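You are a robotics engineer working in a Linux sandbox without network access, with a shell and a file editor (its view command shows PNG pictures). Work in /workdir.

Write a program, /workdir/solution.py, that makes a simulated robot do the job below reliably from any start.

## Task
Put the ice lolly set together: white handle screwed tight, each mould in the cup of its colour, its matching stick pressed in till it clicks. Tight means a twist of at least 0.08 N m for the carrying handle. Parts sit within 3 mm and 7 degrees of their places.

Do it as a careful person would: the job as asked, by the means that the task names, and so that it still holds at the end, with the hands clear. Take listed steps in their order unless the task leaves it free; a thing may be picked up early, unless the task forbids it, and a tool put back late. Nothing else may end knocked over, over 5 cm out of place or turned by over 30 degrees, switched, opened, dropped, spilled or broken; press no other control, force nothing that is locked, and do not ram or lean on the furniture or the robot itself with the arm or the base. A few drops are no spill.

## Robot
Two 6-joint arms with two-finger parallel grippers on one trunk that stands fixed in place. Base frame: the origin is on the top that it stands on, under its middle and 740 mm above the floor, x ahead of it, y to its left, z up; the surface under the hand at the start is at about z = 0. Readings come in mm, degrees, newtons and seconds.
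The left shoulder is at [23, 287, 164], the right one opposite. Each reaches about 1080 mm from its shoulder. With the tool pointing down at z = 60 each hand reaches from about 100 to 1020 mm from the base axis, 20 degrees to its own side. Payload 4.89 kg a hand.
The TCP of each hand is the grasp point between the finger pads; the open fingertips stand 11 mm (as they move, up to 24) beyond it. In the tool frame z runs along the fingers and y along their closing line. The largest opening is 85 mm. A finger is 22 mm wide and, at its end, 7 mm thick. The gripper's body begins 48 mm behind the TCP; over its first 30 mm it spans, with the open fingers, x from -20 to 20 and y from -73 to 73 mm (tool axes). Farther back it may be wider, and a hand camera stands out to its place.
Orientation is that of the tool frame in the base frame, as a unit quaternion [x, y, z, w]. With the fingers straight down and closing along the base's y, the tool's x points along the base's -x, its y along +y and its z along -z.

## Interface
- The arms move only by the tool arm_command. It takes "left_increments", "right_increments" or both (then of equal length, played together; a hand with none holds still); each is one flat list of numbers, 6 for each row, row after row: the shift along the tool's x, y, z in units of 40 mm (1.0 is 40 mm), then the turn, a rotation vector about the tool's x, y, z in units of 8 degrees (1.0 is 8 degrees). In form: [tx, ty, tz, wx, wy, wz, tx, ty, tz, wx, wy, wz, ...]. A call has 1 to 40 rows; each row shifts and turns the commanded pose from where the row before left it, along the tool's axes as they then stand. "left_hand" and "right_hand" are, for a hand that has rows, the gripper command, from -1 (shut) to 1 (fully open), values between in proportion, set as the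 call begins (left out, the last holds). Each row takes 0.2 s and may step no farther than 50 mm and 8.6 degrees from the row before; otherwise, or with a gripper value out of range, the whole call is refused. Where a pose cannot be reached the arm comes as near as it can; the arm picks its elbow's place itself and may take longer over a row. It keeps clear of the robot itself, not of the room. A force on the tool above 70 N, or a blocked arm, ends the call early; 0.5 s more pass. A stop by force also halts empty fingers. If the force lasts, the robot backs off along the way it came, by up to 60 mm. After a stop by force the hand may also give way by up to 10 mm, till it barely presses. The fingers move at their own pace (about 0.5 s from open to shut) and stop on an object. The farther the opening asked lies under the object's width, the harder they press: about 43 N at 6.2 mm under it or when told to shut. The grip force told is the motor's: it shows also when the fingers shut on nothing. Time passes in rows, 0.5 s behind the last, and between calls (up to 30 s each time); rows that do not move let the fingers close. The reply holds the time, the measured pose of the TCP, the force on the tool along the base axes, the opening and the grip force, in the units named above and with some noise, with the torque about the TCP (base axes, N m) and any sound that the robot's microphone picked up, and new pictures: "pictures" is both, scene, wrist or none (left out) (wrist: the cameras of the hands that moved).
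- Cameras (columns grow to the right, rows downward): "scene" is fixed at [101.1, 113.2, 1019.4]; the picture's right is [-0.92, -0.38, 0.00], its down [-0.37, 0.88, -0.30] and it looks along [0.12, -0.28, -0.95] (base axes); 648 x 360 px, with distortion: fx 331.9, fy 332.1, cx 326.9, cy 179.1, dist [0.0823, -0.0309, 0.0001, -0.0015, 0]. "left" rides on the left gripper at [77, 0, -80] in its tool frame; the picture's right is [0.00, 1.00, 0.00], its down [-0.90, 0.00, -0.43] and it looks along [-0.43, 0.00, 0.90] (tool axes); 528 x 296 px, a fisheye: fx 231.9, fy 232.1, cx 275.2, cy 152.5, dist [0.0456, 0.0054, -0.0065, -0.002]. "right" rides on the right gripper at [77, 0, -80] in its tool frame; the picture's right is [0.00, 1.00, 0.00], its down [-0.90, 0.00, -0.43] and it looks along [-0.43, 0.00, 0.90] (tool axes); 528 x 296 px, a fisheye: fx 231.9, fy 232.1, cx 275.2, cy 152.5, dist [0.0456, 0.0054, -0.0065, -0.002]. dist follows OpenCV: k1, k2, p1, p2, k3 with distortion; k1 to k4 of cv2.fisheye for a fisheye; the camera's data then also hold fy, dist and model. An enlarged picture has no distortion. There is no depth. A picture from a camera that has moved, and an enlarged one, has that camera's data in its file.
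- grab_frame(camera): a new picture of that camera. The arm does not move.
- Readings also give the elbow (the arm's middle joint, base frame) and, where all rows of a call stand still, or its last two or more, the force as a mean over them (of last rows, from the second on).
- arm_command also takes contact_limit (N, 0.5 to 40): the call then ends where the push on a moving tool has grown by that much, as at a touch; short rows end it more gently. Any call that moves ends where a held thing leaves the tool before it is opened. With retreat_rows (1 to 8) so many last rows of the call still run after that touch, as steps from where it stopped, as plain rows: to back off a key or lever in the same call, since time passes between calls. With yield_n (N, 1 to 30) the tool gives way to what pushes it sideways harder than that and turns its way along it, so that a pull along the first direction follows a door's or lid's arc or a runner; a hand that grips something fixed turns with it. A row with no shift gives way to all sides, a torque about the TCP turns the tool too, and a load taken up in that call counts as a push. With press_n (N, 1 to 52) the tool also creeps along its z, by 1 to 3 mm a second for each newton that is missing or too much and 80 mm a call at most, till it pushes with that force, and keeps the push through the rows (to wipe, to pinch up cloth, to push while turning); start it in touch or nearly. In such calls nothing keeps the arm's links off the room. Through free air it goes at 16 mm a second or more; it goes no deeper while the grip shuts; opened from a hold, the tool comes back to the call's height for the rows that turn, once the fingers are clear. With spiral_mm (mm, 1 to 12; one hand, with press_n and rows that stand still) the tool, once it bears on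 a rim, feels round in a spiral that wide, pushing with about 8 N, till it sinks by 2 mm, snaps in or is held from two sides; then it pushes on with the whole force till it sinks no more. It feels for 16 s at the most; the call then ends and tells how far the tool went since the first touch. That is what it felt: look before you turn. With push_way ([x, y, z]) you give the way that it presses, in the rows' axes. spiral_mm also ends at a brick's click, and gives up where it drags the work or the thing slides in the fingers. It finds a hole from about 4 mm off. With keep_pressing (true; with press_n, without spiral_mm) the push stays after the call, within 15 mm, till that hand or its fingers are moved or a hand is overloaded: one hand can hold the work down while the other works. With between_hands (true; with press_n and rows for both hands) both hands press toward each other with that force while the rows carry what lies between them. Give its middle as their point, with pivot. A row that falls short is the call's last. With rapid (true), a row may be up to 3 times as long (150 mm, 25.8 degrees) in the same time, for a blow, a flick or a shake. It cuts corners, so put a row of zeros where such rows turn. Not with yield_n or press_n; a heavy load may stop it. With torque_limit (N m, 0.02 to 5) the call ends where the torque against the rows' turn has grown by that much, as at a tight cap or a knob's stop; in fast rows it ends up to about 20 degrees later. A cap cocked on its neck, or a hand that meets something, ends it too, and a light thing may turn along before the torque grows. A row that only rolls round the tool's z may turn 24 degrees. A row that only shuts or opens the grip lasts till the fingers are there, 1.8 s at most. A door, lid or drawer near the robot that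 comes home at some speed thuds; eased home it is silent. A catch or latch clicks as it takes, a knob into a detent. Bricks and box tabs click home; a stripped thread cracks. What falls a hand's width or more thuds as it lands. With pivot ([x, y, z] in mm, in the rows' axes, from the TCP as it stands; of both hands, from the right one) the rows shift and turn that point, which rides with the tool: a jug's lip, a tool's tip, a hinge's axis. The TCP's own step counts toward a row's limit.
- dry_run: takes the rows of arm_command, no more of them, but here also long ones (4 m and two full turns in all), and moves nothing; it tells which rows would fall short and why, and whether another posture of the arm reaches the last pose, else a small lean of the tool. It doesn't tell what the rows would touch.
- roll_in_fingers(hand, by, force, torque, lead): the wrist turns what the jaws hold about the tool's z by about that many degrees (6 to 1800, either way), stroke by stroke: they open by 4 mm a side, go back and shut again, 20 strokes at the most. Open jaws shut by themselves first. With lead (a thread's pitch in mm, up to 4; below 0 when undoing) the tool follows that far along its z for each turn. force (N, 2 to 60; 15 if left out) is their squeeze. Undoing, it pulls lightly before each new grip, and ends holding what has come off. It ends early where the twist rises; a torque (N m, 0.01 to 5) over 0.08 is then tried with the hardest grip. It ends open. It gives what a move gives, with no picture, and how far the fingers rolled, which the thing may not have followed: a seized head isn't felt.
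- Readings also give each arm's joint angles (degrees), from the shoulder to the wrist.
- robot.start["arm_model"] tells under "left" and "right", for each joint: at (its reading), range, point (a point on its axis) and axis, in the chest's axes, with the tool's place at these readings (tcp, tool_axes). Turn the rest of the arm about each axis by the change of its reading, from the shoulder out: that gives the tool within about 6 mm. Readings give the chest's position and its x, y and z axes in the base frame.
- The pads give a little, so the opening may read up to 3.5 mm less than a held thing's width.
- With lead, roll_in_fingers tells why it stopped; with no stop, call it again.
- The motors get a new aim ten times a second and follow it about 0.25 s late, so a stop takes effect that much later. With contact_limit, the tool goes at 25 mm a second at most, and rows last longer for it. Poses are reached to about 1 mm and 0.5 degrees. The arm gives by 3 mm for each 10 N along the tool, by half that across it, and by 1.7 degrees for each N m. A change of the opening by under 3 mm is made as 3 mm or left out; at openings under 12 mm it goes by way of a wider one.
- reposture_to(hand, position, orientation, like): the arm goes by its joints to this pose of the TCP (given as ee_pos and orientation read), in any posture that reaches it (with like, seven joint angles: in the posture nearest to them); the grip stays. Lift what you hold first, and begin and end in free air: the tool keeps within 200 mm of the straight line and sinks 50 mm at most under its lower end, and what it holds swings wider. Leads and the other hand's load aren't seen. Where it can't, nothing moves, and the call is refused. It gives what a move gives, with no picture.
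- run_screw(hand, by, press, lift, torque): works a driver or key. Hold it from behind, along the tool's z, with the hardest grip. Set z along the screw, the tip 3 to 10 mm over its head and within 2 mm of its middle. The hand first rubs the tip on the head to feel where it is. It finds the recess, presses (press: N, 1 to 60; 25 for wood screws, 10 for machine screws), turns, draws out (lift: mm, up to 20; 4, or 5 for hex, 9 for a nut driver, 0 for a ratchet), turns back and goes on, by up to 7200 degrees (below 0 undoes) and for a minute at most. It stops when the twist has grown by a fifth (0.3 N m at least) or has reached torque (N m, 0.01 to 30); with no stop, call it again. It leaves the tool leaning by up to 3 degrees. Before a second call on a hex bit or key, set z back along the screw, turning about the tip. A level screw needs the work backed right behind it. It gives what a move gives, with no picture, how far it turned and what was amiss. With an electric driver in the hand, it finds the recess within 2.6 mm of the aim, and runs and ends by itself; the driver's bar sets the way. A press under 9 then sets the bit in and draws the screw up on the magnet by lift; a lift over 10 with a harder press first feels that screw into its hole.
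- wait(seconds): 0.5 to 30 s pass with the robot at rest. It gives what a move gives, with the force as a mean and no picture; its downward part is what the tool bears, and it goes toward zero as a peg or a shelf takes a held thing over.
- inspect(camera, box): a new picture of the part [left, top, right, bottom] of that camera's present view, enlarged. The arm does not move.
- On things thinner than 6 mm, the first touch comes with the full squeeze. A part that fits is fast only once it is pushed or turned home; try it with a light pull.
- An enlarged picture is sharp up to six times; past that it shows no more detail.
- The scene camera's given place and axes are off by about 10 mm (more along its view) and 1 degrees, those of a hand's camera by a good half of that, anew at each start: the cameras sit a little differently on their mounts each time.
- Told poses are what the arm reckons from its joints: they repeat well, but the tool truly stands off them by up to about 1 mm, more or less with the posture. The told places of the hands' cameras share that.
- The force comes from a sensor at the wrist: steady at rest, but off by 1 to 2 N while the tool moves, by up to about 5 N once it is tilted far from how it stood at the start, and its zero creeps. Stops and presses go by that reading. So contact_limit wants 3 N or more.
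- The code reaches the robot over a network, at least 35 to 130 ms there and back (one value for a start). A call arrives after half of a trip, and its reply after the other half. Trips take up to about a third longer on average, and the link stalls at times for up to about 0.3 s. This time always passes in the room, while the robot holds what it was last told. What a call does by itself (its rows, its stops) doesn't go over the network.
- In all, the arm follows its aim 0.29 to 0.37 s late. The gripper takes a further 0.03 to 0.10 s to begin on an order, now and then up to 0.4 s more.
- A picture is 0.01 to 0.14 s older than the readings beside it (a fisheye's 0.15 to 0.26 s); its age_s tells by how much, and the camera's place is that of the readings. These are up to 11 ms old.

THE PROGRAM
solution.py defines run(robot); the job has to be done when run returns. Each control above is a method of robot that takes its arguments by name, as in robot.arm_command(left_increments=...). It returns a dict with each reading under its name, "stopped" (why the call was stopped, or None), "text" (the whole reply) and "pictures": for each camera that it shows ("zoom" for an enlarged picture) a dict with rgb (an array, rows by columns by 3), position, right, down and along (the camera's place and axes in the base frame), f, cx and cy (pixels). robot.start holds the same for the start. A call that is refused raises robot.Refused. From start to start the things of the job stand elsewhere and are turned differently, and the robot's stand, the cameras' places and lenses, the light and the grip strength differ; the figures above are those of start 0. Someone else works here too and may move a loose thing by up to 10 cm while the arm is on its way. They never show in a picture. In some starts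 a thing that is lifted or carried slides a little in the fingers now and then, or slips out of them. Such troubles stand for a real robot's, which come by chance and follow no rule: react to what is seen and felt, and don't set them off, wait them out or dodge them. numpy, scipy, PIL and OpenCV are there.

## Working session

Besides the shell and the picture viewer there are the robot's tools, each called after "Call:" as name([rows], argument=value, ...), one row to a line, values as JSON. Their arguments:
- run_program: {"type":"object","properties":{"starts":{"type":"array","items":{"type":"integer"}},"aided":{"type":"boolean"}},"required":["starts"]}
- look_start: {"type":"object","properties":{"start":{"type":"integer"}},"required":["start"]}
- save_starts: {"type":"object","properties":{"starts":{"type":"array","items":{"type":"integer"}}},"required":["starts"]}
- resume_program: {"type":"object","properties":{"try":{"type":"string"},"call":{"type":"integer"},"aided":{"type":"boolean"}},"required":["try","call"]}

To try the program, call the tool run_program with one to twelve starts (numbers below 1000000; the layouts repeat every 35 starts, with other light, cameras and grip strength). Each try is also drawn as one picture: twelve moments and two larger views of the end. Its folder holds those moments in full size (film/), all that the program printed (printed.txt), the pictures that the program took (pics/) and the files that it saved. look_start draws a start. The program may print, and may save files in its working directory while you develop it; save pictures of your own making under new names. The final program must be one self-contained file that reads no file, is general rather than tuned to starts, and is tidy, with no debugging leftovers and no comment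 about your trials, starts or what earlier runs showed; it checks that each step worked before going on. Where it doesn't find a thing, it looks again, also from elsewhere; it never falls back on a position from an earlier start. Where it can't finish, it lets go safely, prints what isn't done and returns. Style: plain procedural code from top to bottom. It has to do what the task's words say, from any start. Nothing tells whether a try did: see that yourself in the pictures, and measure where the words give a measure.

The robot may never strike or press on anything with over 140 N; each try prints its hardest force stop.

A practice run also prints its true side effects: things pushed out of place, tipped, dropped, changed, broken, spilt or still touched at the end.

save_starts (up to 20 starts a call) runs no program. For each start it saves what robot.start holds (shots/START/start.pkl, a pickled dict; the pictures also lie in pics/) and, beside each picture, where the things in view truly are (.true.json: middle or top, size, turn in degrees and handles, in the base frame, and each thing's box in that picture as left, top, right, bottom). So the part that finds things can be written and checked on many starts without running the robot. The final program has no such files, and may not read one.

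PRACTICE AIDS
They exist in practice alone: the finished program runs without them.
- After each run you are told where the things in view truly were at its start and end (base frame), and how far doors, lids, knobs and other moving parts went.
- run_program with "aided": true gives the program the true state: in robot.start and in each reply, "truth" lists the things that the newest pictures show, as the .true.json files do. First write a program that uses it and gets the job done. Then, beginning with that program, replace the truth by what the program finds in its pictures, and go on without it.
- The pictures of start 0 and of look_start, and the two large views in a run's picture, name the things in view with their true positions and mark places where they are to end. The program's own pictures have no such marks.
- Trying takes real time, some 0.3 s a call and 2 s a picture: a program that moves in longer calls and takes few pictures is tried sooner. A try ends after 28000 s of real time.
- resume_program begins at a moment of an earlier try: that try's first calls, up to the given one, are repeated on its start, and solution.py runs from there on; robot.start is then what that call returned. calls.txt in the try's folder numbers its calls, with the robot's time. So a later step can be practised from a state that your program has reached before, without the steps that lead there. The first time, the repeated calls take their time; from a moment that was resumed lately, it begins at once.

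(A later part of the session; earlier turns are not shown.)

```bash
cd /workdir && cat -n src/a_motion.py
```

```text
     1	"""Puts the ice lolly set together: the handle first, then the moulds, then the sticks.
     2	
     3	Everything is found with the hand cameras, by fitting the outlines of simple solids to
     4	colour masks.  A part that lies on the table is picked up by one hand and passed to the
     5	other, which takes it by its top end and sets it in from above.
     6	
     7	Lengths are in mm, angles in degrees, poses are 4 x 4 matrices in the base frame.  A part's
     8	own z axis points up when it is in its place, and its origin is its middle.
     9	"""
    10	from functools import lru_cache
    11	
    12	import cv2
    13	import numpy as np
    14	from scipy import ndimage
    15	from scipy.sparse.csgraph import dijkstra
    16	from scipy.spatial.transform import Rotation
    17	
    18	HANDS = ("left", "right")
    19	OTHER = {"left": "right", "right": "left"}
    20	SIDE = {"left": 1.0, "right": -1.0}
    21	COLOURS = ("yellow", "green", "orange", "pink", "blue", "purple")   # in the order of the cups round the stand
    22	PARTS = ["white handle"] + [f"{colour} {part}" for part in ("mould", "stick") for colour in COLOURS]
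    23	UP = np.array([0.0, 0.0, 1.0])
    24	
    25	# Solids, as slices (z0, z1, radius at z0, radius at z1, half size x, half size y, x, y):
    26	# a rectangle with a round border, so a box, a cylinder or a cone.
    27	SHAPES = {
    28	    "mould": [(-41, 41, 15, 18.2, 0, 0, 0, 0)],
    29	    "stick": [(-46, -1, 0.4, 0.4, 4.8, 1.6, 0, 0), (-1, 5, 12.5, 15.5, 0, 0, 0, 0),
    30	              (5, 9, 21.8, 21.8, 0, 0, 0, 0), (9, 45.5, 2.3, 2.3, 6.5, 3.5, 0, 0)],
    31	    "handle": [(-60, -56, 17, 17, 0, 0, 0, 0), (-56, -42, 17, 7, 0, 0, 0, 0), (-42, 29.5, 7, 7, 0, 0, 0, 0),
    32	               (29.5, 37, 9.7, 14.8, 0, 0, 0, 0), (37, 53, 14.8, 14.8, 0, 0, 0, 0), (53, 60, 14.8, 9.6, 0, 0, 0, 0)],
    33	    "stand": [(3, 7.5, 88, 88, 0, 0, 0, 0), (0, 28, 80, 80, 0, 0, 0, 0), (26, 38, 4, 4, 0, 0, 0, 0)],
    34	    "holder": [(56, 61.5, 0, 0, 66, 104, 0, 0), (0, 56, 0, 0, 66, 3, 0, 101), (0, 56, 0, 0, 66, 3, 0, -101)],
    35	    "leaflet": [(0, 328, 0, 0, 4, 210, 4, 0)],
    36	    "room": [(0, 100, 48, 48, 0, 0, 0, 0), (100, 1000, 32, 32, 0, 0, -15, 0),       # the robot's camera post
    37	             (0, 270, 0, 0, 150, 300, 610, 660), (0, 150, 0, 0, 250, 300, 450, 730)],  # the next work place
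    38	    "walls": [(0, 1500, 0, 0, 100, 1500, 100, 0), (0, 1500, 0, 0, 1500, 100, 0, -100)],
    39	}
    40	
    41	CUP = (7.5, 28.5, 19.4, 20.7)   # z0, z1 and the radii there
    42	CUP_CIRCLE = 60                 # the radius on which the cups stand
    43	SEAT_HEIGHT = {"handle": 86, "mould": 49, "stick": 85}   # of a part's middle, when it is in its place
    44	RING = np.array([(np.cos(t), np.sin(t)) for t in np.radians(np.arange(4.5, 360, 9))])
    45	DICE = np.random.default_rng(0)
    46	
    47	now = {}      # the latest readings
    48	cameras = {}  # each hand camera's lens, its told and its true place on the hand, and its colour gains
    49	arms = {}     # each arm's joint axes, limits and collision spheres
    50	things = {}   # name -> pose of all that stands or lies in the room
    51	held = {}     # hand -> (name, the part's pose in the tool frame)
    52	done = set()  # the parts that are in their places
    53	clicked = set()   # the parts that were heard to click
    54	setbacks = dict.fromkeys(PARTS + ["survey"], 0)   # how often each went wrong
    55	PATIENCE = 6      # so many setbacks, and it is given up
    56	
    57	
    58	class Failed(Exception):
    59	    """A step did not work."""
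    60	
    61	
    62	# ---------------------------------------------------------------- geometry
    63	
    64	def unit(v):
    65	    return v / np.linalg.norm(v, axis=-1, keepdims=True)
    66	
    67	
    68	def shift(x=0.0, y=0.0, z=0.0):
    69	    pose = np.eye(4)
    70	    pose[:3, 3] = x, y, z
    71	    return pose
    72	
    73	
    74	def turn(x=0.0, y=0.0, z=0.0):
    75	    pose = np.eye(4)
    76	    pose[:3, :3] = cv2.Rodrigues(np.radians([x, y, z]))[0]
    77	    return pose
    78	
    79	
    80	def frame(origin, z_axis, x_hint):
    81	    """The pose at origin with that z axis, and with its x axis as near to x_hint as can be."""
    82	    z = unit(np.array(z_axis, float))
    83	    y = unit(np.cross(z, x_hint))
    84	    pose = np.eye(4)
    85	    pose[:3] = np.column_stack([np.cross(y, z), y, z, origin])
    86	    return pose
    87	
    88	
    89	def apply(pose, points):
    90	    return points @ np.swapaxes(pose[..., :3, :3], -1, -2) + pose[..., None, :3, 3]
    91	
    92	
    93	def inv(pose):
    94	    return np.linalg.inv(pose)
    95	
    96	
    97	def angle(a, b):
    98	    return np.degrees(np.arccos(np.clip(np.dot(unit(a), unit(b)), -1, 1)))
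    99	
   100	
   101	def step_between(a, b):
   102	    """Shift and rotation vector that lead from pose a to pose b, in the axes of a."""
   103	    relative = inv(a) @ b
   104	    return relative[:3, 3], Rotation.from_matrix(relative[:3, :3]).as_rotvec(degrees=True)
   105	
   106	
   107	def alike(a, b, distance, degrees):
   108	    move, spin = step_between(a, b)
   109	    return np.linalg.norm(move) < distance and np.linalg.norm(spin) < degrees
   110	
   111	
   112	def line(a, b, step=30.0, turn_step=7.0):
   113	    """Evenly spaced poses from a (left out) to b."""
   114	    move, spin = step_between(a, b)
   115	    count = int(max(1, np.ceil(np.linalg.norm(move) / step), np.ceil(np.linalg.norm(spin) / turn_step)))
   116	    return [a @ shift(*move * i / count) @ turn(*spin * i / count) for i in range(1, count + 1)]
   117	
   118	
   119	def kind(name):
   120	    return name.split()[-1]
   121	
   122	
   123	def in_hands():
   124	    return [name for name, _ in held.values()]
   125	
   126	
   127	# ---------------------------------------------------------------- the arms' model
   128	
   129	def load_arms(start):
   130	    chest = np.eye(4)
   131	    chest[:3] = np.column_stack([*start["chest axes"], start["chest position"]])
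   132	    moving = [0, 1, 3, 4, 5, 6]
   133	    for hand in HANDS:
   134	        model = start["arm_model"][hand]
   135	        points = apply(chest, np.array(model["point"], float)[moving])
   136	        axes = unit(np.array(model["axis"], float)[moving] @ chest[:3, :3].T)
   137	        base, shoulder, elbow, wrist1, wrist2, flange = points
   138	        out = unit(shoulder - base)
   139	        tool = chest @ frame(model["tcp"], model["tool_axes"][2], model["tool_axes"][0])
   140	        wrist3 = flange - 100 * tool[:3, 2]
   141	        upper = elbow + out * np.dot(shoulder - elbow, out)
   142	        links = [(0, base - 130 * UP, base + 10 * UP, 66), (1, base, shoulder + 20 * out, 64),
   143	                 (2, shoulder, upper, 50), (2, upper + 12 * out, elbow, 62), (3, elbow, wrist1, 44),
   144	                 (3, wrist1 - 15 * out, wrist2, 46), (4, wrist2, wrist3, 46),
   145	                 (5, wrist2 + 0.8 * (wrist2 - wrist3) * 0.3, wrist2, 46), (5, wrist3 - 20 * tool[:3, 2], flange, 44)]
   146	        spheres = [(link, *(a + (b - a) * t), radius) for link, a, b, radius in links
   147	                   for t in np.linspace(0, 1, int(np.linalg.norm(b - a) / 45) + 2)]
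   148	        arms[hand] = {"points": points, "axes": axes, "at": np.array(model["at"], float)[moving], "tool": tool,
   149	                      "range": np.array(model["range"], float)[moving], "spheres": np.array(spheres),
   150	                      "roll sense": np.sign(np.dot(axes[5], tool[:3, 2]))}
   151	
   152	
   153	def link_poses(hand, q):
   154	    """How each link has moved from the model's posture, for joint angles q (..., 6)."""
   155	    arm = arms[hand]
   156	    pose = np.broadcast_to(np.eye(4), q.shape[:-1] + (4, 4))
   157	    poses = [pose]
   158	    for i in range(6):
   159	        spin = np.radians(q[..., i] - arm["at"][i])[..., None, None]
   160	        cross = np.cross(np.eye(3), arm["axes"][i])
   161	        joint = np.zeros(pose.shape)
   162	        joint[..., :3, :3] = np.eye(3) + np.sin(spin) * cross + (1 - np.cos(spin)) * (cross @ cross)
   163	        joint[..., :3, 3] = arm["points"][i] - joint[..., :3, :3] @ arm["points"][i]
   164	        joint[..., 3, 3] = 1
   165	        pose = pose @ joint
   166	        poses.append(pose)
   167	    return np.stack(poses, axis=-3)
   168	
   169	
   170	def tool_at(hand, q):
   171	    return link_poses(hand, q)[..., 6, :, :] @ arms[hand]["tool"]
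   172	
   173	
   174	def solve(hand, goals, seed=None):
   175	    """Joint angles (elbow up) for tool poses (n, 4, 4), and which of them are well within the limits."""
   176	    arm = arms[hand]
   177	    goals = np.asarray(goals)
   178	    if seed is None:
   179	        reach = goals[:, :3, 3] - 242 * goals[:, :3, 2] - arm["points"][0]
   180	        bearing = -SIDE[hand] * np.arctan2(reach[:, 1], reach[:, 0])
   181	        offset = np.arcsin(133 / np.maximum(np.hypot(reach[:, 0], reach[:, 1]), 140))
   182	        q = np.tile([0.0, 5.0, 95.0, 100.0, 90.0, 0.0], (len(goals), 1))
   183	        q[:, 0] = np.degrees(bearing - offset)
   184	        start = tool_at(hand, q)
   185	        roll = np.arctan2(np.sum(goals[:, :3, 0] * start[:, :3, 1], -1), np.sum(goals[:, :3, 0] * start[:, :3, 0], -1))
   186	        q[:, 5] = np.degrees(roll) * arm["roll sense"]
   187	    else:
   188	        q = np.array(np.broadcast_to(seed, (len(goals), 6)))
   189	    for _ in range(30):
   190	        links = link_poses(hand, q)
   191	        tool = links[:, 6] @ arm["tool"]
   192	        spin = Rotation.from_matrix(goals[:, :3, :3] @ np.swapaxes(tool[:, :3, :3], 1, 2)).as_rotvec()
   193	        error = np.hstack([goals[:, :3, 3] - tool[:, :3, 3], 300 * spin])
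   194	        if np.abs(error).max() < 0.02:
   195	            break
   196	        axes = np.einsum("njab,jb->nja", links[:, :6, :3, :3], arm["axes"])
   197	        points = np.einsum("njab,jb->nja", links[:, :6, :3, :3], arm["points"]) + links[:, :6, :3, 3]
   198	        jacobian = np.concatenate([np.cross(axes, tool[:, None, :3, 3] - points), 300 * axes], axis=2)
   199	        change = np.linalg.solve(jacobian @ np.swapaxes(jacobian, 1, 2) + 25 * np.eye(6), jacobian @ error[..., None])
   200	        change = np.degrees(change[..., 0])
   201	        q = q + change / np.maximum(1, np.abs(change).max(axis=1, keepdims=True) / 15)
   202	    if seed is None:
   203	        q[:, 5] = (q[:, 5] + 180) % 360 - 180
   204	    inside = np.all((q > arm["range"][:, 0] + 2) & (q < arm["range"][:, 1] - 2), axis=1)
   205	    return q, inside & (np.abs(error).max(axis=1) < 0.5) & (q[:, 2] > 18) & (np.abs(q[:, 4] - 90) < 70)
   206	
   207	
   208	def tool_pose(hand):
   209	    pose = shift(*now[hand + "_ee_pos"])
   210	    pose[:3, :3] = Rotation.from_quat(now[hand + "_orientation"]).as_matrix()
   211	    return pose
   212	
   213	
   214	def joints(hand):
   215	    return solve(hand, [tool_pose(hand)], np.delete(now[hand + "_joint angles"], 2))[0][0]
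   216	
   217	
   218	def wrist_roll(hand):
   219	    """The last joint's angle, counted in the sense that screws in."""
   220	    return arms[hand]["roll sense"] * now[hand + "_joint angles"][6]
   221	
   222	
   223	# ---------------------------------------------------------------- clearance
   224	
   225	def tip_depth(width):
   226	    """How far the fingertips stand beyond the TCP at that opening."""
   227	    return np.sqrt(57 ** 2 - (width / 2 - 7.7) ** 2) - 33
   228	
   229	
   230	@lru_cache(maxsize=None)
   231	def hand_spheres(width):
   232	    """Spheres (x, y, z, radius) in the tool frame that fill the gripper and its camera."""
   233	    tip, half = tip_depth(width), width / 2
   234	    spheres = [(80, 0, -98, 23), (52, 0, -115, 12), (-43, 0, -103, 27), (0, 0, -125, 40), (0, 0, -160, 40)]
   235	    for side in (1, -1):
   236	        spheres += [(x, side * (half + 3.5), tip - 3.5, 3.7) for x in (-7.7, 0, 7.7)]
   237	        spheres += [(0, side * 12, -68, 23), (0, side * 22, -90, 23)]
   238	        knuckle, heel = np.array([half + 24, tip - 51]), np.array([58, -57 - 0.33 * width])
   239	        for x in (-1, 1):
   240	            spheres += [(5 * x, side * (half + 6.5), tip - back, 6.8) for back in (11, 21, 31)]
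   241	            spheres += [(7 * x, side * (half + 9), tip - 45, 10)]
   242	            spheres += [(6 * x, side * y, z, 10.5) for y, z in np.linspace(knuckle, heel, 4)]
   243	    return np.array(spheres, float)
   244	
   245	
   246	def part_spheres(name):
   247	    spheres = []
   248	    for z0, z1, r0, r1, a, b, _, _ in SHAPES[kind(name)]:
   249	        radius = max(r0, r1) + max(a, b)
   250	        if z1 - z0 < radius:
   251	            around = np.radians(np.arange(0, 360, 30))
   252	            spheres += [((radius - 4) * np.cos(t), (radius - 4) * np.sin(t), (z0 + z1) / 2, 4.5) for t in around]
   253	        else:
   254	            spheres += [(0, 0, z, radius) for z in np.linspace(z0 + radius / 2, z1 - radius / 2, 5)]
   255	    return np.array(spheres, float)
   256	
   257	
   258	def distance_to(name, pose, points):
   259	    """Signed distance of points from a thing's solid."""
   260	    local = apply(inv(pose), points)
   261	    nearest = np.full(points.shape[:-1], np.inf)
   262	    for z0, z1, r0, r1, a, b, x, y in SHAPES[kind(name)]:
   263	        dx, dy = np.abs(local[..., 0] - x) - a, np.abs(local[..., 1] - y) - b
   264	        radius = np.interp(local[..., 2], [z0, z1], [r0, r1])
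   265	        across = np.hypot(np.maximum(dx, 0), np.maximum(dy, 0)) + np.minimum(np.maximum(dx, dy), 0) - radius
   266	        along = np.maximum(z0 - local[..., 2], local[..., 2] - z1)
   267	        outside = np.hypot(np.maximum(across, 0), np.maximum(along, 0))
   268	        nearest = np.minimum(nearest, outside + np.minimum(np.maximum(across, along), 0))
   269	    return nearest
   270	
   271	
   272	def robot_spheres(hand, q, width, load=None):
   273	    """Centres (n, m, 3), radii and link numbers of an arm's spheres; the hand is link 6, its load link 7."""
   274	    arm = arms[hand]
   275	    links = link_poses(hand, q)
   276	    tool = links[:, 6] @ arm["tool"]
   277	    numbers = arm["spheres"][:, 0].astype(int)
   278	    centres = apply(links[:, numbers], arm["spheres"][:, None, 1:4])[:, :, 0]
   279	    groups = [(centres, arm["spheres"][:, 4], numbers)]
   280	    gripper = np.array([hand_spheres(round(opening)) for opening in np.atleast_1d(width)])
   281	    groups.append((apply(tool, gripper[..., :3]), gripper[0, :, 3], np.full(gripper.shape[1], 6)))
   282	    if load:
   283	        part = part_spheres(load[0])
   284	        groups.append((apply(tool @ load[1], part[:, :3]), part[:, 3], np.full(len(part), 7)))
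   285	    return tuple(np.concatenate(column, axis=-2 if i == 0 else 0) for i, column in enumerate(zip(*groups)))
   286	
   287	
   288	def gap_between(centres, radii, other_centres, other_radii):
   289	    square = (np.sum(centres ** 2, -1)[..., None] + np.sum(other_centres ** 2, -1)[..., None, :]
   290	              - 2 * centres @ np.swapaxes(other_centres, -1, -2))
   291	    return (np.sqrt(np.maximum(square, 0)) - radii[:, None] - other_radii).min(axis=(-1, -2))
   292	
   293	
   294	def gaps_to_all(hand, q, width, load=None, ignore=(), other_q=None):
   295	    """The gaps, for each posture (n, 6), to the table (the first column is that of the fingers and the load), to each
   296	    thing and to the robot, with the other arm where it is or at other_q.  Gaps to the walls count threefold, and
   297	    those to the robot are less the margin that it keeps to itself."""
   298	    centres, radii, link = robot_spheres(hand, q, width, load)
   299	    points, sizes = centres[:, link >= 2], radii[link >= 2]
   300	    heights, tips = centres[..., 2] - radii, (link == 7) | (radii < 7)
   301	    gaps = [heights[:, tips].min(axis=1), heights[:, ~tips & (link >= 2)].min(axis=1)]
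   302	    gaps += [(distance_to(name, pose, points) - sizes).min(axis=1) * (3 if name == "walls" else 1)
   303	             for name, pose in things.items() if name not in ignore]
   304	    gaps += [gap_between(centres[:, outer], radii[outer], centres[:, inner], radii[inner]) - 14
   305	             for outer, inner in ((link >= 5, link <= 2), (link >= 6, link == 3))]
   306	    other = OTHER[hand]
   307	    other_q = joints(other) if other_q is None else other_q
   308	    theirs, their_radii, _ = robot_spheres(other, other_q[None], now[other + "_width"], held.get(other))
   309	    return np.column_stack(gaps + [gap_between(points, sizes, theirs[0], their_radii) - 10])
   310	
   311	
   312	def clearance(hand, q, width, load=None, ignore=(), other_q=None):
   313	    """The least gap for each posture; the fingers and the load may come close to the table."""
   314	    gaps = gaps_to_all(hand, q, width, load, ignore, other_q)
   315	    return np.minimum(6 * gaps[:, 0], gaps[:, 1:].min(axis=1))
   316	
   317	
   318	# ---------------------------------------------------------------- moving
   319	
   320	def increments(hand, poses):
   321	    """The rows that lead the tool through the poses, as one flat list."""
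   322	    steps = [step_between(a, b) for a, b in zip([tool_pose(hand), *poses], poses)]
   323	    return [float(value) for move, spin in steps for value in (*move / 40, *spin / 8)]
   324	
   325	
   326	def in_reach(robot, hand, poses):
   327	    """Whether the robot would let the tool go through the poses."""
   328	    return "fall short" not in robot.dry_run(**{hand + "_increments": increments(hand, poses)})["text"]
   329	
   330	
   331	def follow(robot, hand, poses, rest=1, **options):
   332	    """Leads the tool through the poses, a row each, and lets it settle.  Returns why it stopped, or None."""
   333	    rows = increments(hand, poses) + [0.0] * 6 * rest
   334	    for first in range(0, len(rows), 240):
   335	        now.update(robot.arm_command(**{hand + "_increments": rows[first:first + 240]}, **options))
   336	        if "heard: snap" in now["text"] and hand in held:
   337	            clicked.add(held[hand][0])
   338	        if now["stopped"]:
   339	            break
   340	    return now["stopped"]
   341	
   342	
   343	def slide(robot, hand, goal, step=25.0, **options):
   344	    """Moves the tool in a straight line."""
   345	    return follow(robot, hand, line(tool_pose(hand), goal, step), **options)
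   346	
   347	
   348	def set_opening(robot, hand, width):
   349	    follow(robot, hand, [], rest=3, **{hand + "_hand": float(np.clip(width / 42.5 - 1, -1, 1))})
   350	    return now[hand + "_width"]
   351	
   352	
   353	def between(hand, a, b, step):
   354	    """Postures from a (left out) to b, so close that the tool steps by at most that much, and by 7 degrees."""
   355	    fine = a + (b - a) * np.linspace(0, 1, 61)[:, None]
   356	    tool = tool_at(hand, fine)
   357	    moves = np.linalg.norm(np.diff(tool[:, :3, 3], axis=0), axis=1) / step
   358	    cosines = (np.einsum("nab,nab->n", tool[1:, :3, :3], tool[:-1, :3, :3]) - 1) / 2
   359	    spins = np.degrees(np.arccos(np.clip(cosines, -1, 1))) / 7
   360	    length = np.r_[0, np.cumsum(np.maximum(moves, spins) + 1e-9)]
   361	    marks = np.linspace(0, length[-1], int(length[-1]) + 2)[1:]
   362	    return a + (b - a) * np.interp(marks, length, np.linspace(0, 1, 61))[:, None]
   363	
   364	
   365	def raised(hand, q):
   366	    """Ways to raise the tool from a posture: straight up, aslant, or by stretching the elbow."""
   367	    moves = [shift(z=rise) for rise in (50, 110, 200)] + [shift(*80 * way, rise) for way in RING[::10] for rise in (25, 110)]
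   368	    higher, good = solve(hand, np.array(moves) @ tool_at(hand, q), q)
   369	    return [*higher[good], *(q - bend * np.array([0, 0, 1, 1, 0, 0]) for bend in (10, 20, 35) if q[2] - bend > 20)]
   370	
   371	
   372	def stops_between(hand, start, goal):
   373	    """Postures that a route might pass: over its ends, near the straight line between them, and far off it."""
   374	    shares = DICE.uniform(0.1, 0.9, (150, 1))
   375	    vias = start + (goal - start) * shares
   376	    first, last = tool_at(hand, np.array([start, goal]))[:, :3, 3]
   377	    poses = tool_at(hand, vias[:20])
   378	    poses[:, :3, 3] = first + (last - first) * shares[:20] + DICE.normal([0, 0, 40], 35, (20, 3))
   379	    near, good = solve(hand, poses, vias[:20])
   380	    far = vias + DICE.normal([0, -5, -15, -15, 0, 0], [20, 15, 15, 15, 15, 20], vias.shape)
   381	    far = far[(np.abs(far[:, [2, 4]] - 90) < 65).all(axis=1) & (np.abs(far[:, 5]) < 170)]
   382	    return np.vstack([*raised(hand, start), *raised(hand, goal), near[good], far])
   383	
   384	
   385	def plan_route(hand, goal):
   386	    """Postures to pass on a short and clear way to the goal posture; none if there is no such way.  A part is carried
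   387	    low and over the middle of the table, where it does not get far if it falls."""
   388	    start, width, load = joints(hand), now[hand + "_width"], held.get(hand)
   389	
   390	    def room(q):
   391	        """The gaps, with a wish to pass over things that may have been moved unseen."""
   392	        gaps = gaps_to_all(hand, q, width, load)
   393	        gaps[:, 0] = np.minimum(gaps[:, 0], np.maximum(gaps[:, 0] - 70, 10))
   394	        return gaps
   395	
   396	    ends = [(room(q[None]), tool_at(hand, q)[:3, 3]) for q in (start, goal)]
   397	
   398	    def risk(q):
   399	        """How far each posture's least gap is under 25, but for what the route's ends make unavoidable, and how far it
   400	        takes a load out of the way."""
   401	        gaps, way = room(q), tool_at(hand, q)[:, :3, 3]
   402	        unavoidable = np.min([gap - 2 + np.linalg.norm(way - end, axis=1)[:, None] / 10 for gap, end in ends], axis=0)
   403	        least = np.where(gaps < unavoidable, gaps, 25).min(axis=1, initial=25)
   404	        astray = np.linalg.norm(way - np.clip(way, (100, -380, 0), (420, 230, 220)), axis=1) / 10 if load else 0
   405	        return np.where(least < -1, np.inf, 25 - np.minimum(least, 4 * least - 24) + astray)
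   406	
   407	    stops = stops_between(hand, start, goal)
   408	    stops = np.vstack([start, goal, stops[np.isfinite(risk(stops))][:90]])
   409	    lengths = np.linalg.norm((stops[:, None] - stops) * [1, 1, 1, 0.5, 0.5, 0.3], axis=2) / 8 + 0.5
   410	    cost = lengths + np.maximum.outer(*[risk(stops)] * 2) / 2
   411	    tried = np.zeros(cost.shape, bool)
   412	
   413	    def cheapest(costs):
   414	        before, route = dijkstra(costs, indices=1, return_predecessors=True)[1], [0]
   415	        while before[route[-1]] >= 0:
   416	            route.append(before[route[-1]])
   417	        return route if len(route) > 1 else []
   418	
   419	    for attempt in range(600):
   420	        route = cheapest(cost)
   421	        untried = [leg for leg in zip(route, route[1:]) if not tried[leg]]
   422	        if not untried or (attempt > 60 and cheapest(np.where(tried, cost, np.inf))):
   423	            break
   424	        for a, b in untried:
   425	            tried[a, b] = tried[b, a] = True
   426	            cost[a, b] = cost[b, a] = lengths[a, b] + risk(between(hand, stops[a], stops[b], 15.0)).max()
   427	    return stops[cheapest(np.where(tried, cost, np.inf))]
   428	
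   429	
   430	def find_way(hand, goal):
   431	    """The tool's poses, a row apart, on a way to the goal that is clear of everything known; none if there is no way."""
   432	    q, good = solve(hand, [goal])
   433	    route = plan_route(hand, q[0]) if good[0] else []
   434	    step = 35.0 if hand in held else 45.0
   435	    return [pose for a, b in zip(route, route[1:]) for pose in tool_at(hand, between(hand, a, b, step))]
   436	
   437	
   438	def travel(robot, hand, goal, rest=1):
   439	    way = find_way(hand, goal)
   440	    if not way:
   441	        raise Failed(f"no clear way for the {hand} hand")
   442	    stopped = follow(robot, hand, way, rest)
   443	    if stopped or not alike(tool_pose(hand), goal, 5, 3):
   444	        raise Failed(f"the {hand} hand did not arrive ({stopped})")
```

```bash
cd /workdir && cat -n src/b_camera.py; cat -n src/b_fit.py; cat -n src/b_find.py
```

```text
     1	
     2	
     3	# ---------------------------------------------------------------- pictures
     4	
     5	# Hue, how far it may be off, least and greatest saturation, least brightness.
     6	TINTS = {"yellow": (58, 17, 0.42, 2, 0.12), "green": (112, 24, 0.34, 2, 0.06), "orange": (20, 17, 0.55, 2, 0.1),
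     7	         "pink": (333, 32, 0.22, 2, 0.1), "blue": (215, 18, 0.42, 2, 0.08), "purple": (265, 28, 0.28, 2, 0.08),
     8	         "white": (0, 999, -1, 0.13, 0.35), "wood": (34, 10, 0.22, 0.56, 0.2), "table": (162, 28, 0.11, 0.38, 0.08)}
     9	TABLE_RGB = np.array([0.76, 1.0, 0.94])
    10	
    11	
    12	def camera_pose(view):
    13	    return view["told"] @ cameras[view["hand"]]["mount"]
    14	
    15	
    16	def project(view, points):
    17	    """The pixels that show points of the base frame."""
    18	    local = apply(inv(camera_pose(view)), points)
    19	    off_axis = np.maximum(np.hypot(local[..., 0], local[..., 1]), 1e-9)
    20	    if view["dist"] is None:
    21	        spread = off_axis / np.maximum(local[..., 2], 1.0)
    22	    else:
    23	        theta = np.minimum(np.arctan2(off_axis, local[..., 2]), 1.4)
    24	        spread = theta * np.polyval([*view["dist"][::-1], 1], theta ** 2)
    25	    return local[..., :2] * (spread / off_axis)[..., None] * view["focal"] + view["centre"]
    26	
    27	
    28	def make_view(hand, data):
    29	    return {"hand": hand, "rgb": data["rgb"], "told": frame(data["position"], data["along"], data["right"]),
    30	            "dist": data.get("dist"), "focal": np.array([data["f"], data.get("fy", data["f"])]),
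    31	            "centre": np.array([data["cx"], data["cy"]])}
    32	
    33	
    34	def load_cameras(start):
    35	    for hand in HANDS:
    36	        view = make_view(hand, start["pictures"][hand])
    37	        cameras[hand] = {"lens": view, "on tool": inv(tool_pose(hand)) @ view["told"], "mount": np.eye(4), "gains": np.ones(3)}
    38	
    39	
    40	def wide_view(robot, hand):
    41	    return make_view(hand, robot.grab_frame(camera=hand)["pictures"][hand])
    42	
    43	
    44	def close_view(robot, hand, points, margin=0):
    45	    """An enlarged picture that holds the points, with a margin in mm round them."""
    46	    lens = cameras[hand]["lens"]
    47	    points = np.vstack([points + margin * way for way in np.vstack([np.eye(3), -np.eye(3)])])
    48	    pixels = project({**lens, "told": tool_pose(hand) @ cameras[hand]["on tool"]}, points)
    49	    size = np.array(lens["rgb"].shape[1::-1])
    50	    middle = np.clip((pixels.min(axis=0) + pixels.max(axis=0)) / 2, 30, size - 30)
    51	    half = np.ptp(pixels, axis=0).max() / 2 + 12
    52	    box = [*np.maximum(middle - half, 0), *np.minimum(middle + half, size)]
    53	    return make_view(hand, robot.inspect(camera=hand, box=[int(side) for side in box])["pictures"]["zoom"])
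    54	
    55	
    56	def balance_colours(hand, views):
    57	    """Takes out a camera's colour cast, by the colour of the table."""
    58	    rgb = np.vstack([cv2.blur(view["rgb"], (3, 3)) for view in views])
    59	    hue, saturation, value = cv2.split(cv2.cvtColor(rgb.astype(np.float32) / 255, cv2.COLOR_RGB2HSV))
    60	    table = np.median(rgb[(np.abs(hue - 160) < 40) & (np.abs(saturation - 0.3) < 0.2) & (value > 0.15)], axis=0)
    61	    cameras[hand]["gains"] = TABLE_RGB * table[1] / table
    62	
    63	
    64	def tint(view, colour):
    65	    """How surely each pixel has a colour, from -1 to 1."""
    66	    if "hsv" not in view:
    67	        rgb = np.where(view["rgb"] > 250, 1, view["rgb"] * cameras[view["hand"]]["gains"] / 255).astype(np.float32)
    68	        view["smooth"] = cv2.GaussianBlur(rgb, (0, 0), 1.0 if view["dist"] is None else 0.5)
    69	        view["hsv"] = cv2.split(cv2.cvtColor(view["smooth"], cv2.COLOR_RGB2HSV))
    70	    if colour not in view:
    71	        hue, saturation, value = view["hsv"]
    72	        middle, half, palest, deepest, darkest = TINTS[colour]
    73	        margins = [(half - np.abs((hue - middle + 180) % 360 - 180)) / 12, (saturation - palest) / 0.12,
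    74	                   (deepest - saturation) / 0.1, (value - darkest) / 0.08]
    75	        view[colour] = np.clip(np.min(margins, axis=0), -1, 1)
    76	    return view[colour]
    77	
    78	
    79	def read_at(image, pixels):
    80	    """The image's values at the pixels (rows, columns, 2); NaN outside of it."""
    81	    return cv2.remap(image, pixels.astype(np.float32), None, cv2.INTER_LINEAR, borderValue=(np.nan,) * 4)
     1	
     2	
     3	# ---------------------------------------------------------------- fitting outlines
     4	
     5	ON_TABLE = (20, 20, 0.001, 0.001, 0.001, 20)
     6	ANYWHERE = (20, 20, 20, 20, 20, 20)
     7	
     8	
     9	def cup_place(colour):
    10	    """Where that colour's cup stands on the stand; the white handle's place is the middle."""
    11	    if colour not in COLOURS:
    12	        return np.zeros(2)
    13	    return CUP_CIRCLE * turn(z=60 * COLOURS.index(colour))[:2, 0]
    14	
    15	
    16	def place(name):
    17	    """The pose in which a part is to end."""
    18	    return things["stand"] @ shift(*cup_place(name.split()[0]), SEAT_HEIGHT[kind(name)])
    19	
    20	
    21	def pieces(name):
    22	    """What shows of a thing: (colour, slices) for each of its colours.  The stand shows with the parts that it has;
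    23	    "cups" is that of it which tells how it is turned."""
    24	    if name == "cups":
    25	        return [piece for piece in pieces("stand") if piece[0] in COLOURS[1:]]
    26	    if name != "stand":
    27	        return [("wood" if name == "holder" else name.split()[0], SHAPES[kind(name)])]
    28	    slices = {colour: [(*CUP, 0, 0, *cup_place(colour))] for colour in COLOURS[1:]}
    29	    slices["yellow"] = SHAPES["stand"][:1]
    30	    for part in sorted(done):
    31	        colour, rise = part.split()[0], SEAT_HEIGHT[kind(part)]
    32	        slices[colour] = slices.get(colour, []) + [(z0 + rise, z1 + rise, *sizes, *cup_place(colour))
    33	                                                   for z0, z1, *sizes, _, _ in SHAPES[kind(part)]]
    34	    return list(slices.items())
    35	
    36	
    37	def corners(piece):
    38	    """Points round the two ends of a slice."""
    39	    z0, z1, r0, r1, a, b, x, y = piece
    40	    ring = np.vstack([RING * radius + np.sign(RING) * [a, b] + [x, y] for radius in (r0, r1)])
    41	    return np.column_stack([ring, np.repeat([z0, z1], len(RING))])
    42	
    43	
    44	def outline(slices, eye):
    45	    """Points on the outline of a solid as it is seen from eye, and the directions that lead out of it there."""
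    46	    look = inv(frame(eye, -eye, [0.8, 0.6, 0.001]))
    47	    points, normals, owners, cones = [], [], [], []
    48	    for number, piece in enumerate(slices):
    49	        ring = corners(piece)
    50	        local = apply(look, ring)
    51	        hull = ring[cv2.convexHull((local[:, :2] / local[:, 2:]).astype(np.float32), returnPoints=False)[:, 0]]
    52	        sides = np.roll(hull, -1, axis=0) - hull
    53	        across = np.cross(sides, unit(hull - eye))
    54	        lengths = np.linalg.norm(across, axis=1) + 1e-9
    55	        ends = np.cumsum(lengths)
    56	        marks = np.arange(1.0, ends[-1], 2.0)
    57	        side = np.searchsorted(ends, marks)
    58	        cones.append(across / lengths[:, None])
    59	        points.append(hull[side] + sides[side] * (1 - (ends[side] - marks) / lengths[side])[:, None])
    60	        normals.append(cones[-1][side])
    61	        owners.append(np.full(len(marks), number))
    62	    points, normals, owners = map(np.concatenate, (points, normals, owners))
    63	    covered = [((points + 0.5 * normals - eye) @ cone.T).max(axis=1) < 0 for cone in cones]
    64	    free = ~np.any(covered, axis=0)
    65	    return points[free], normals[free]
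    66	
    67	
    68	def edges(view, name, pose, reach):
    69	    """Looks across a thing's outline for the edges of its colour.  A row for each point of the outline: the point, the
    70	    way out, how far out the edge is (NaN without one), the size of a pixel there, and whether it is in plain sight."""
    71	    eye = camera_pose(view)[:3, 3]
    72	    found = []
    73	    for colour, slices in pieces(name):
    74	        points, normals = outline(slices, apply(inv(pose), eye[None])[0])
    75	        points, normals = apply(pose, points), normals @ pose[:3, :3].T
    76	        pixels = project(view, points)
    77	        outward = project(view, points + normals) - pixels
    78	        grain = 1 / np.maximum(np.linalg.norm(outward, axis=1, keepdims=True), 0.01)
    79	        span = reach + 2.5 * grain
    80	        steps = np.linspace(-1, 1, 21) * span
    81	        middles, aside = (steps[:, 1:] + steps[:, :-1]) / 2, span / 20 + 1.2 * grain + 0.2
    82	
    83	        def across(image, offsets):
    84	            return read_at(image, pixels[:, None] + offsets[..., None] * outward[:, None])
    85	
    86	        inside, outside = across(tint(view, colour), middles - aside), across(tint(view, colour), middles + aside)
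    87	        table_inside, table_outside = (across(tint(view, "table"), middles + way) > 0 for way in (-aside, aside))
    88	        shiny_rim = table_outside & ~table_inside & (across(tint(view, colour), middles - aside - 3) > 0)
    89	        glare = shiny_rim | ((across(view["hsv"][2], middles - aside) > 0.96) & (outside < 0))
    90	        change = np.sum(np.diff(across(view["smooth"], steps), axis=1) ** 2, axis=2)
    91	        peak = (change >= np.roll(change, 1, axis=1)) & (change >= np.roll(change, -1, axis=1))
    92	        contrast = np.abs(across(view["smooth"], middles - aside) - across(view["smooth"], middles + aside)).max(axis=2)
    93	        own_colour_behind = (inside > 0) & (outside > 0) & (contrast > 0.07) & (grain < 0.6) & (reach <= 2)
    94	        trust = np.where((inside - outside > 0.5) | glare, 1, 1e-3 * own_colour_behind)
    95	        merit = np.where(peak, trust * change * (1 - (middles / span) ** 2) ** 3, 0)
    96	        best = merit.argmax(axis=1)[:, None]
    97	        around = np.nan_to_num(change) ** 2 * (np.abs(np.arange(20) - best) <= 2) + 1e-20
    98	        offset = np.where(merit.max(axis=1) > 0, np.sum(around * middles, axis=1) / around.sum(axis=1), np.nan)
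    99	        plain = table_inside[:, 10] | (inside[:, 10] > 0)
   100	        found.append(np.column_stack([points, normals, offset, grain, plain])[~np.isnan(inside[:, 10])])
   101	    return np.vstack(found)
   102	
   103	
   104	def equations(found, reach, centre):
   105	    """Weighted linear equations for the small shift and turn (in the axes of centre) that lay an outline on its edges."""
   106	    found = found[np.isfinite(found[:, 6])]
   107	    points, normals = apply(inv(centre), found[:, :3]), found[:, 3:6] @ centre[:3, :3]
   108	    offset, grain = found[:, 6], found[:, 7]
   109	    weight = (1 - np.minimum(np.abs(offset) / (reach + 1.5 * grain), 1) ** 2) / (1 + 3 * grain)
   110	    return np.hstack([normals, np.radians(np.cross(points, normals))]) * weight[:, None], offset * weight
   111	
   112	
   113	def fit(views, name, pose, freedom, axes=np.eye(4), reaches=(8, 8, 5, 5, 3, 3, 2, 1.5, 1, 1)):
   114	    """Moves a pose till the thing's outline lies on its edges in all views.  freedom says how far (mm, degrees) it may
   115	    be off along and about the axes."""
   116	    stiffness = np.diag(1 / np.array(freedom, float))
   117	    moved = np.zeros(6)
   118	    for reach in reaches:
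   119	        centre = shift(*pose[:3, 3] - axes[:3, 3]) @ axes
   120	        matrix, target = equations(np.vstack([edges(view, name, pose, reach) for view in views]), reach, centre)
   121	        step = np.linalg.lstsq(np.vstack([matrix, stiffness]), np.r_[target, -stiffness @ moved], rcond=None)[0]
   122	        pose = centre @ shift(*step[:3]) @ turn(*step[3:]) @ inv(centre) @ pose
   123	        moved += step
   124	    return pose
   125	
   126	
   127	def support(views, name, pose):
   128	    """The share of the outline that lies on edges of the right colour; where it seems hidden, it counts for less."""
   129	    found = np.vstack([edges(view, name, pose, 1.0) for view in views])
   130	    hits = np.nan_to_num(1 - np.minimum(np.abs(found[:, 6]) / (1.5 + 1.2 * found[:, 7]), 1) ** 2)
   131	    return hits.sum() / (np.where((hits > 0) | (found[:, 8] > 0), 1, 0.4).sum() + 10)
   132	
   133	
   134	def calibrate(views):
   135	    """Fits the stand's place and how both cameras truly sit on their hands, together."""
   136	    stiffness = np.diag(1 / np.array([99, 99, 1e-3, 1e-3, 1e-3, 99] + [5, 5, 5, 0.7, 0.7, 0.7] * 2))
   137	    moved = np.zeros(18)
   138	    for reach in (12, 12, 9, 9, 6, 6, 4, 4, 3, 2, 2, 1.5, 1, 1, 1):
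   139	        matrices, targets = [stiffness], [-stiffness @ moved]
   140	        for view in views:
   141	            found = edges(view, "stand", things["stand"], reach)
   142	            by_stand, target = equations(found, reach, things["stand"])
   143	            by_camera = -equations(found, reach, camera_pose(view))[0]
   144	            matrices.append(np.hstack([by_stand] + [by_camera * (hand == view["hand"]) for hand in HANDS]))
   145	            targets.append(target)
   146	        step = np.linalg.lstsq(np.vstack(matrices), np.concatenate(targets), rcond=None)[0]
   147	        moved += step
   148	        stand, *mounts = [shift(*part[:3]) @ turn(*part[3:]) for part in step.reshape(3, 6)]
   149	        things["stand"] = things["stand"] @ stand
   150	        for hand, mount in zip(HANDS, mounts):
   151	            cameras[hand]["mount"] = cameras[hand]["mount"] @ mount
     1	
     2	
     3	# ---------------------------------------------------------------- finding things
     4	
     5	# How a part comes to rest: its axis's tilt and the height of its middle.
     6	RESTS = {"mould": [(0, 41), (88, 16.5), (180, 41)], "stick": [(108.5, 23.5), (0, 57)], "handle": [(91, 16), (0, 60)]}
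     7	
     8	
     9	def evidence(views, colour, points):
    10	    """From -1 to 1: how well the views agree that the points (rows, columns, 3) lie in a thing of that colour."""
    11	    total, count = 0, 1
    12	    for view in views:
    13	        if ("votes", colour) not in view:
    14	            view["votes", colour] = np.select([tint(view, colour) > 0, tint(view, "table") > 0], [1, -1], -0.25).astype(np.float32)
    15	        value = np.nan_to_num(read_at(view["votes", colour], project(view, points)))
    16	        total, count = total + value, count + np.abs(value)
    17	    return total / count
    18	
    19	
    20	def scan(views, pattern, yaws):
    21	    """The pose on the table at which a pattern of (colour, x, y, z, weight) matches best, and how well."""
    22	    step = 3
    23	    x, y = np.meshgrid(np.arange(-30, 690, step), np.arange(-780, 480, step), indexing="ij")
    24	    maps = {(colour, z): cv2.blur(evidence(views, colour, np.dstack([x, y, 0 * x + z])), (3, 3))
    25	            for colour, z in {(row[0], row[3]) for row in pattern}}
    26	    best, pose = -np.inf, None
    27	    for yaw in yaws:
    28	        total = 0
    29	        for colour, dx, dy, z, weight in pattern:
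    30	            dx, dy = turn(z=yaw)[:2, :2] @ [dx, dy] / step
    31	            total = total + weight * cv2.warpAffine(maps[colour, z], np.array([[1, 0, -dy], [0, 1, -dx]]), x.shape[::-1])
    32	        if total.max() > best:
    33	            best, pose = total.max(), shift(x.flat[total.argmax()], y.flat[total.argmax()]) @ turn(z=yaw)
    34	    return pose, best / sum(row[4] > 0 for row in pattern)
    35	
    36	
    37	def scan_for_stand(views):
    38	    pattern = [(colour, *(cup_place(colour) + 17 * way), 22, 1) for colour in COLOURS[1:] for way in RING[::8]]
    39	    return scan(views, pattern, range(0, 360, 8))[0]
    40	
    41	
    42	def find_furniture(views):
    43	    """Finds what the arms have to keep clear of: the stick holder, the leaflet and the wall by the table's edge."""
    44	    border = np.sign(RING[::4]) * np.minimum(np.abs(RING[::4]) * 1.5, 1)
    45	    pattern = [("wood", *(way * [66 - 8 * sign, 104 - 8 * sign]), 60, sign) for way in border for sign in (1, -1)]
    46	    holder, match = scan(views, pattern, range(0, 180, 6))
    47	    if match > 0.4:
    48	        things["holder"] = fit(views, "holder", holder, ON_TABLE)
    49	    pattern = [("table", -5 * sign, y, 0, sign) for y in range(-200, 201, 25) for sign in (1, -1)]
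    50	    pattern += [("table", 0.73 * z, side * (210 + 6 * sign), z, sign) for z in (10, 30, 50) for side in (1, -1) for sign in (1, -1)]
    51	    leaflet, match = scan(views, pattern, range(-6, 7))
    52	    if match > 0.3:
    53	        things["leaflet"] = leaflet @ turn(y=36)
    54	    pattern = [("table", x, y, 0, np.sign(y)) for x in range(-150, 151, 30) for y in (30, 6, -6, -30)]
    55	    edge, match = scan(views, pattern, [0])
    56	    if match > 0.3 and edge[1, 3] < -500:
    57	        things["walls"] = shift(things["walls"][0, 3], edge[1, 3] - 7)
    58	
    59	
    60	def blobs(views, colour):
    61	    """The middles of the part-sized patches of a colour that no known thing accounts for, the plainest first."""
    62	    grid = np.stack(np.meshgrid(np.arange(-91, 660, 7), np.arange(-640, 470, 7), np.arange(8, 170, 9)), axis=-1)
    63	    volume = np.maximum(evidence(views, colour, grid.reshape(len(grid), -1, 3)), 0).reshape(grid.shape[:3])
    64	    volume *= np.all([distance_to(name, things[name], grid) > 4 for name in ("stand", "room")], axis=0)
    65	    volume = ndimage.gaussian_filter(volume ** 2, 1) - ndimage.gaussian_filter(volume ** 2, 4)
    66	    peaks = (volume == ndimage.maximum_filter(volume, 5)) & (volume > 0.03)
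    67	    seeds = grid[peaks][np.argsort(-volume[peaks])]
    68	    for name, pose in things.items():
    69	        if name.startswith(colour):
    70	            seeds = seeds[distance_to(name, pose, seeds) > 3]
    71	    behind, aside, _ = apply(inv(things["leaflet"]), seeds).T
    72	    return seeds[(behind < -8) | (np.abs(aside) > 220)][:8]
    73	
    74	
    75	def lowest(name, pose):
    76	    return apply(pose, np.vstack([corners(piece) for piece in SHAPES[kind(name)]]))[:, 2].min()
    77	
    78	
    79	def match(views, name, pose, offsets):
    80	    """Shifts a pose by the offset that brings its outline nearest to borders of its colour; gives a score too."""
    81	    colour, total, count = name.split()[0], 0, 30
    82	    for view in views:
    83	        if ("border", colour) not in view:
    84	            mask = (tint(view, colour) > 0).astype(np.uint8)
    85	            view["border", colour] = sum(cv2.distanceTransform(side, cv2.DIST_L2, 3) for side in (mask, 1 - mask)) - 1
    86	        eye, middle = camera_pose(view)[:3, 3], pose[None, :3, 3]
    87	        points = apply(pose, outline(SHAPES[kind(name)], apply(inv(pose), eye[None])[0])[0][::3])
    88	        pixels = project(view, points) + (project(view, middle + offsets) - project(view, middle))[:, None]
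    89	        gaps = read_at(view["border", colour], pixels) * np.linalg.norm(middle - eye) / view["focal"][0]
    90	        total, count = total + np.nansum(1 - np.minimum(gaps / 6, 1), axis=1), count + np.isfinite(gaps).sum(axis=1)
    91	    return np.max(total / count), shift(*offsets[np.argmax(total / count)]) @ pose
    92	
    93	
    94	def guesses(views, name, seed, attitudes):
    95	    """The likeliest poses of a part round a seed point, for attitudes (tilt, height of the middle or None for any)."""
    96	    cube = np.mgrid[-8:9:4, -8:9:4, -8:9:4].reshape(3, -1).T
    97	    options = []
    98	    for tilt, height in attitudes:
    99	        for yaw in np.linspace(0, 360, 1 + int(23 * np.sin(np.radians(tilt))), endpoint=False):
   100	            pose = shift(*seed[:2], height or seed[2]) @ turn(z=yaw) @ turn(y=tilt)
   101	            along = np.arange(0, SHAPES[kind(name)][-1][1], 12) * np.array([[1], [-1]])
   102	            offsets = (along.reshape(-1, 1, 1) * pose[:3, 2] + cube).reshape(-1, 3) * [1, 1, height is None]
   103	            options.append(match(views, name, pose, 4 * np.unique(np.round(offsets / 4), axis=0)))
   104	    return sorted(options, key=lambda option: -option[0])[:3]
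   105	
   106	
   107	def settle(views, name, pose):
   108	    """Fits a part's pose; one that is nearly as it would rest is set so exactly."""
   109	    pose = fit(views, name, pose, ANYWHERE)
   110	    for tilt, height in RESTS[kind(name)]:
   111	        if abs(angle(pose[:3, 2], UP) - tilt) < 8 and abs(pose[2, 3] - height) < 5:
   112	            axis = (turn(z=np.degrees(np.arctan2(pose[1, 2], pose[0, 2]))) @ turn(y=tilt))[:3, 2]
   113	            pose = fit(views, name, frame([*pose[:2, 3], height], axis, pose[:3, 0]), ON_TABLE, reaches=(3, 2, 1))
   114	    return pose, support(views, name, pose) * (lowest(name, pose) > -6)
   115	
   116	
   117	def search(views, name, last_seen, enough):
   118	    """A part's pose, or None if none has enough support: where it was last seen, else resting anywhere on the table,
   119	    else in any attitude."""
   120	    found, best = (None, 0) if last_seen is None else settle(views, name, last_seen)
   121	    if best > 0.65:
   122	        return found
   123	    seeds = blobs(views, name.split()[0])
   124	    for attitudes in (RESTS[kind(name)], [(tilt, None) for tilt in range(0, 181, 20)]):
   125	        for seed in seeds:
   126	            for score, rough in guesses(views, name, seed, attitudes):
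   127	                pose, share = settle(views, name, rough) if score > 0.3 else (None, 0)
   128	                if share > best:
   129	                    found, best = pose, share
   130	            if best > 0.75:
   131	                break
   132	        if best > 0.6:
   133	            break
   134	    return found if best > enough else None
```

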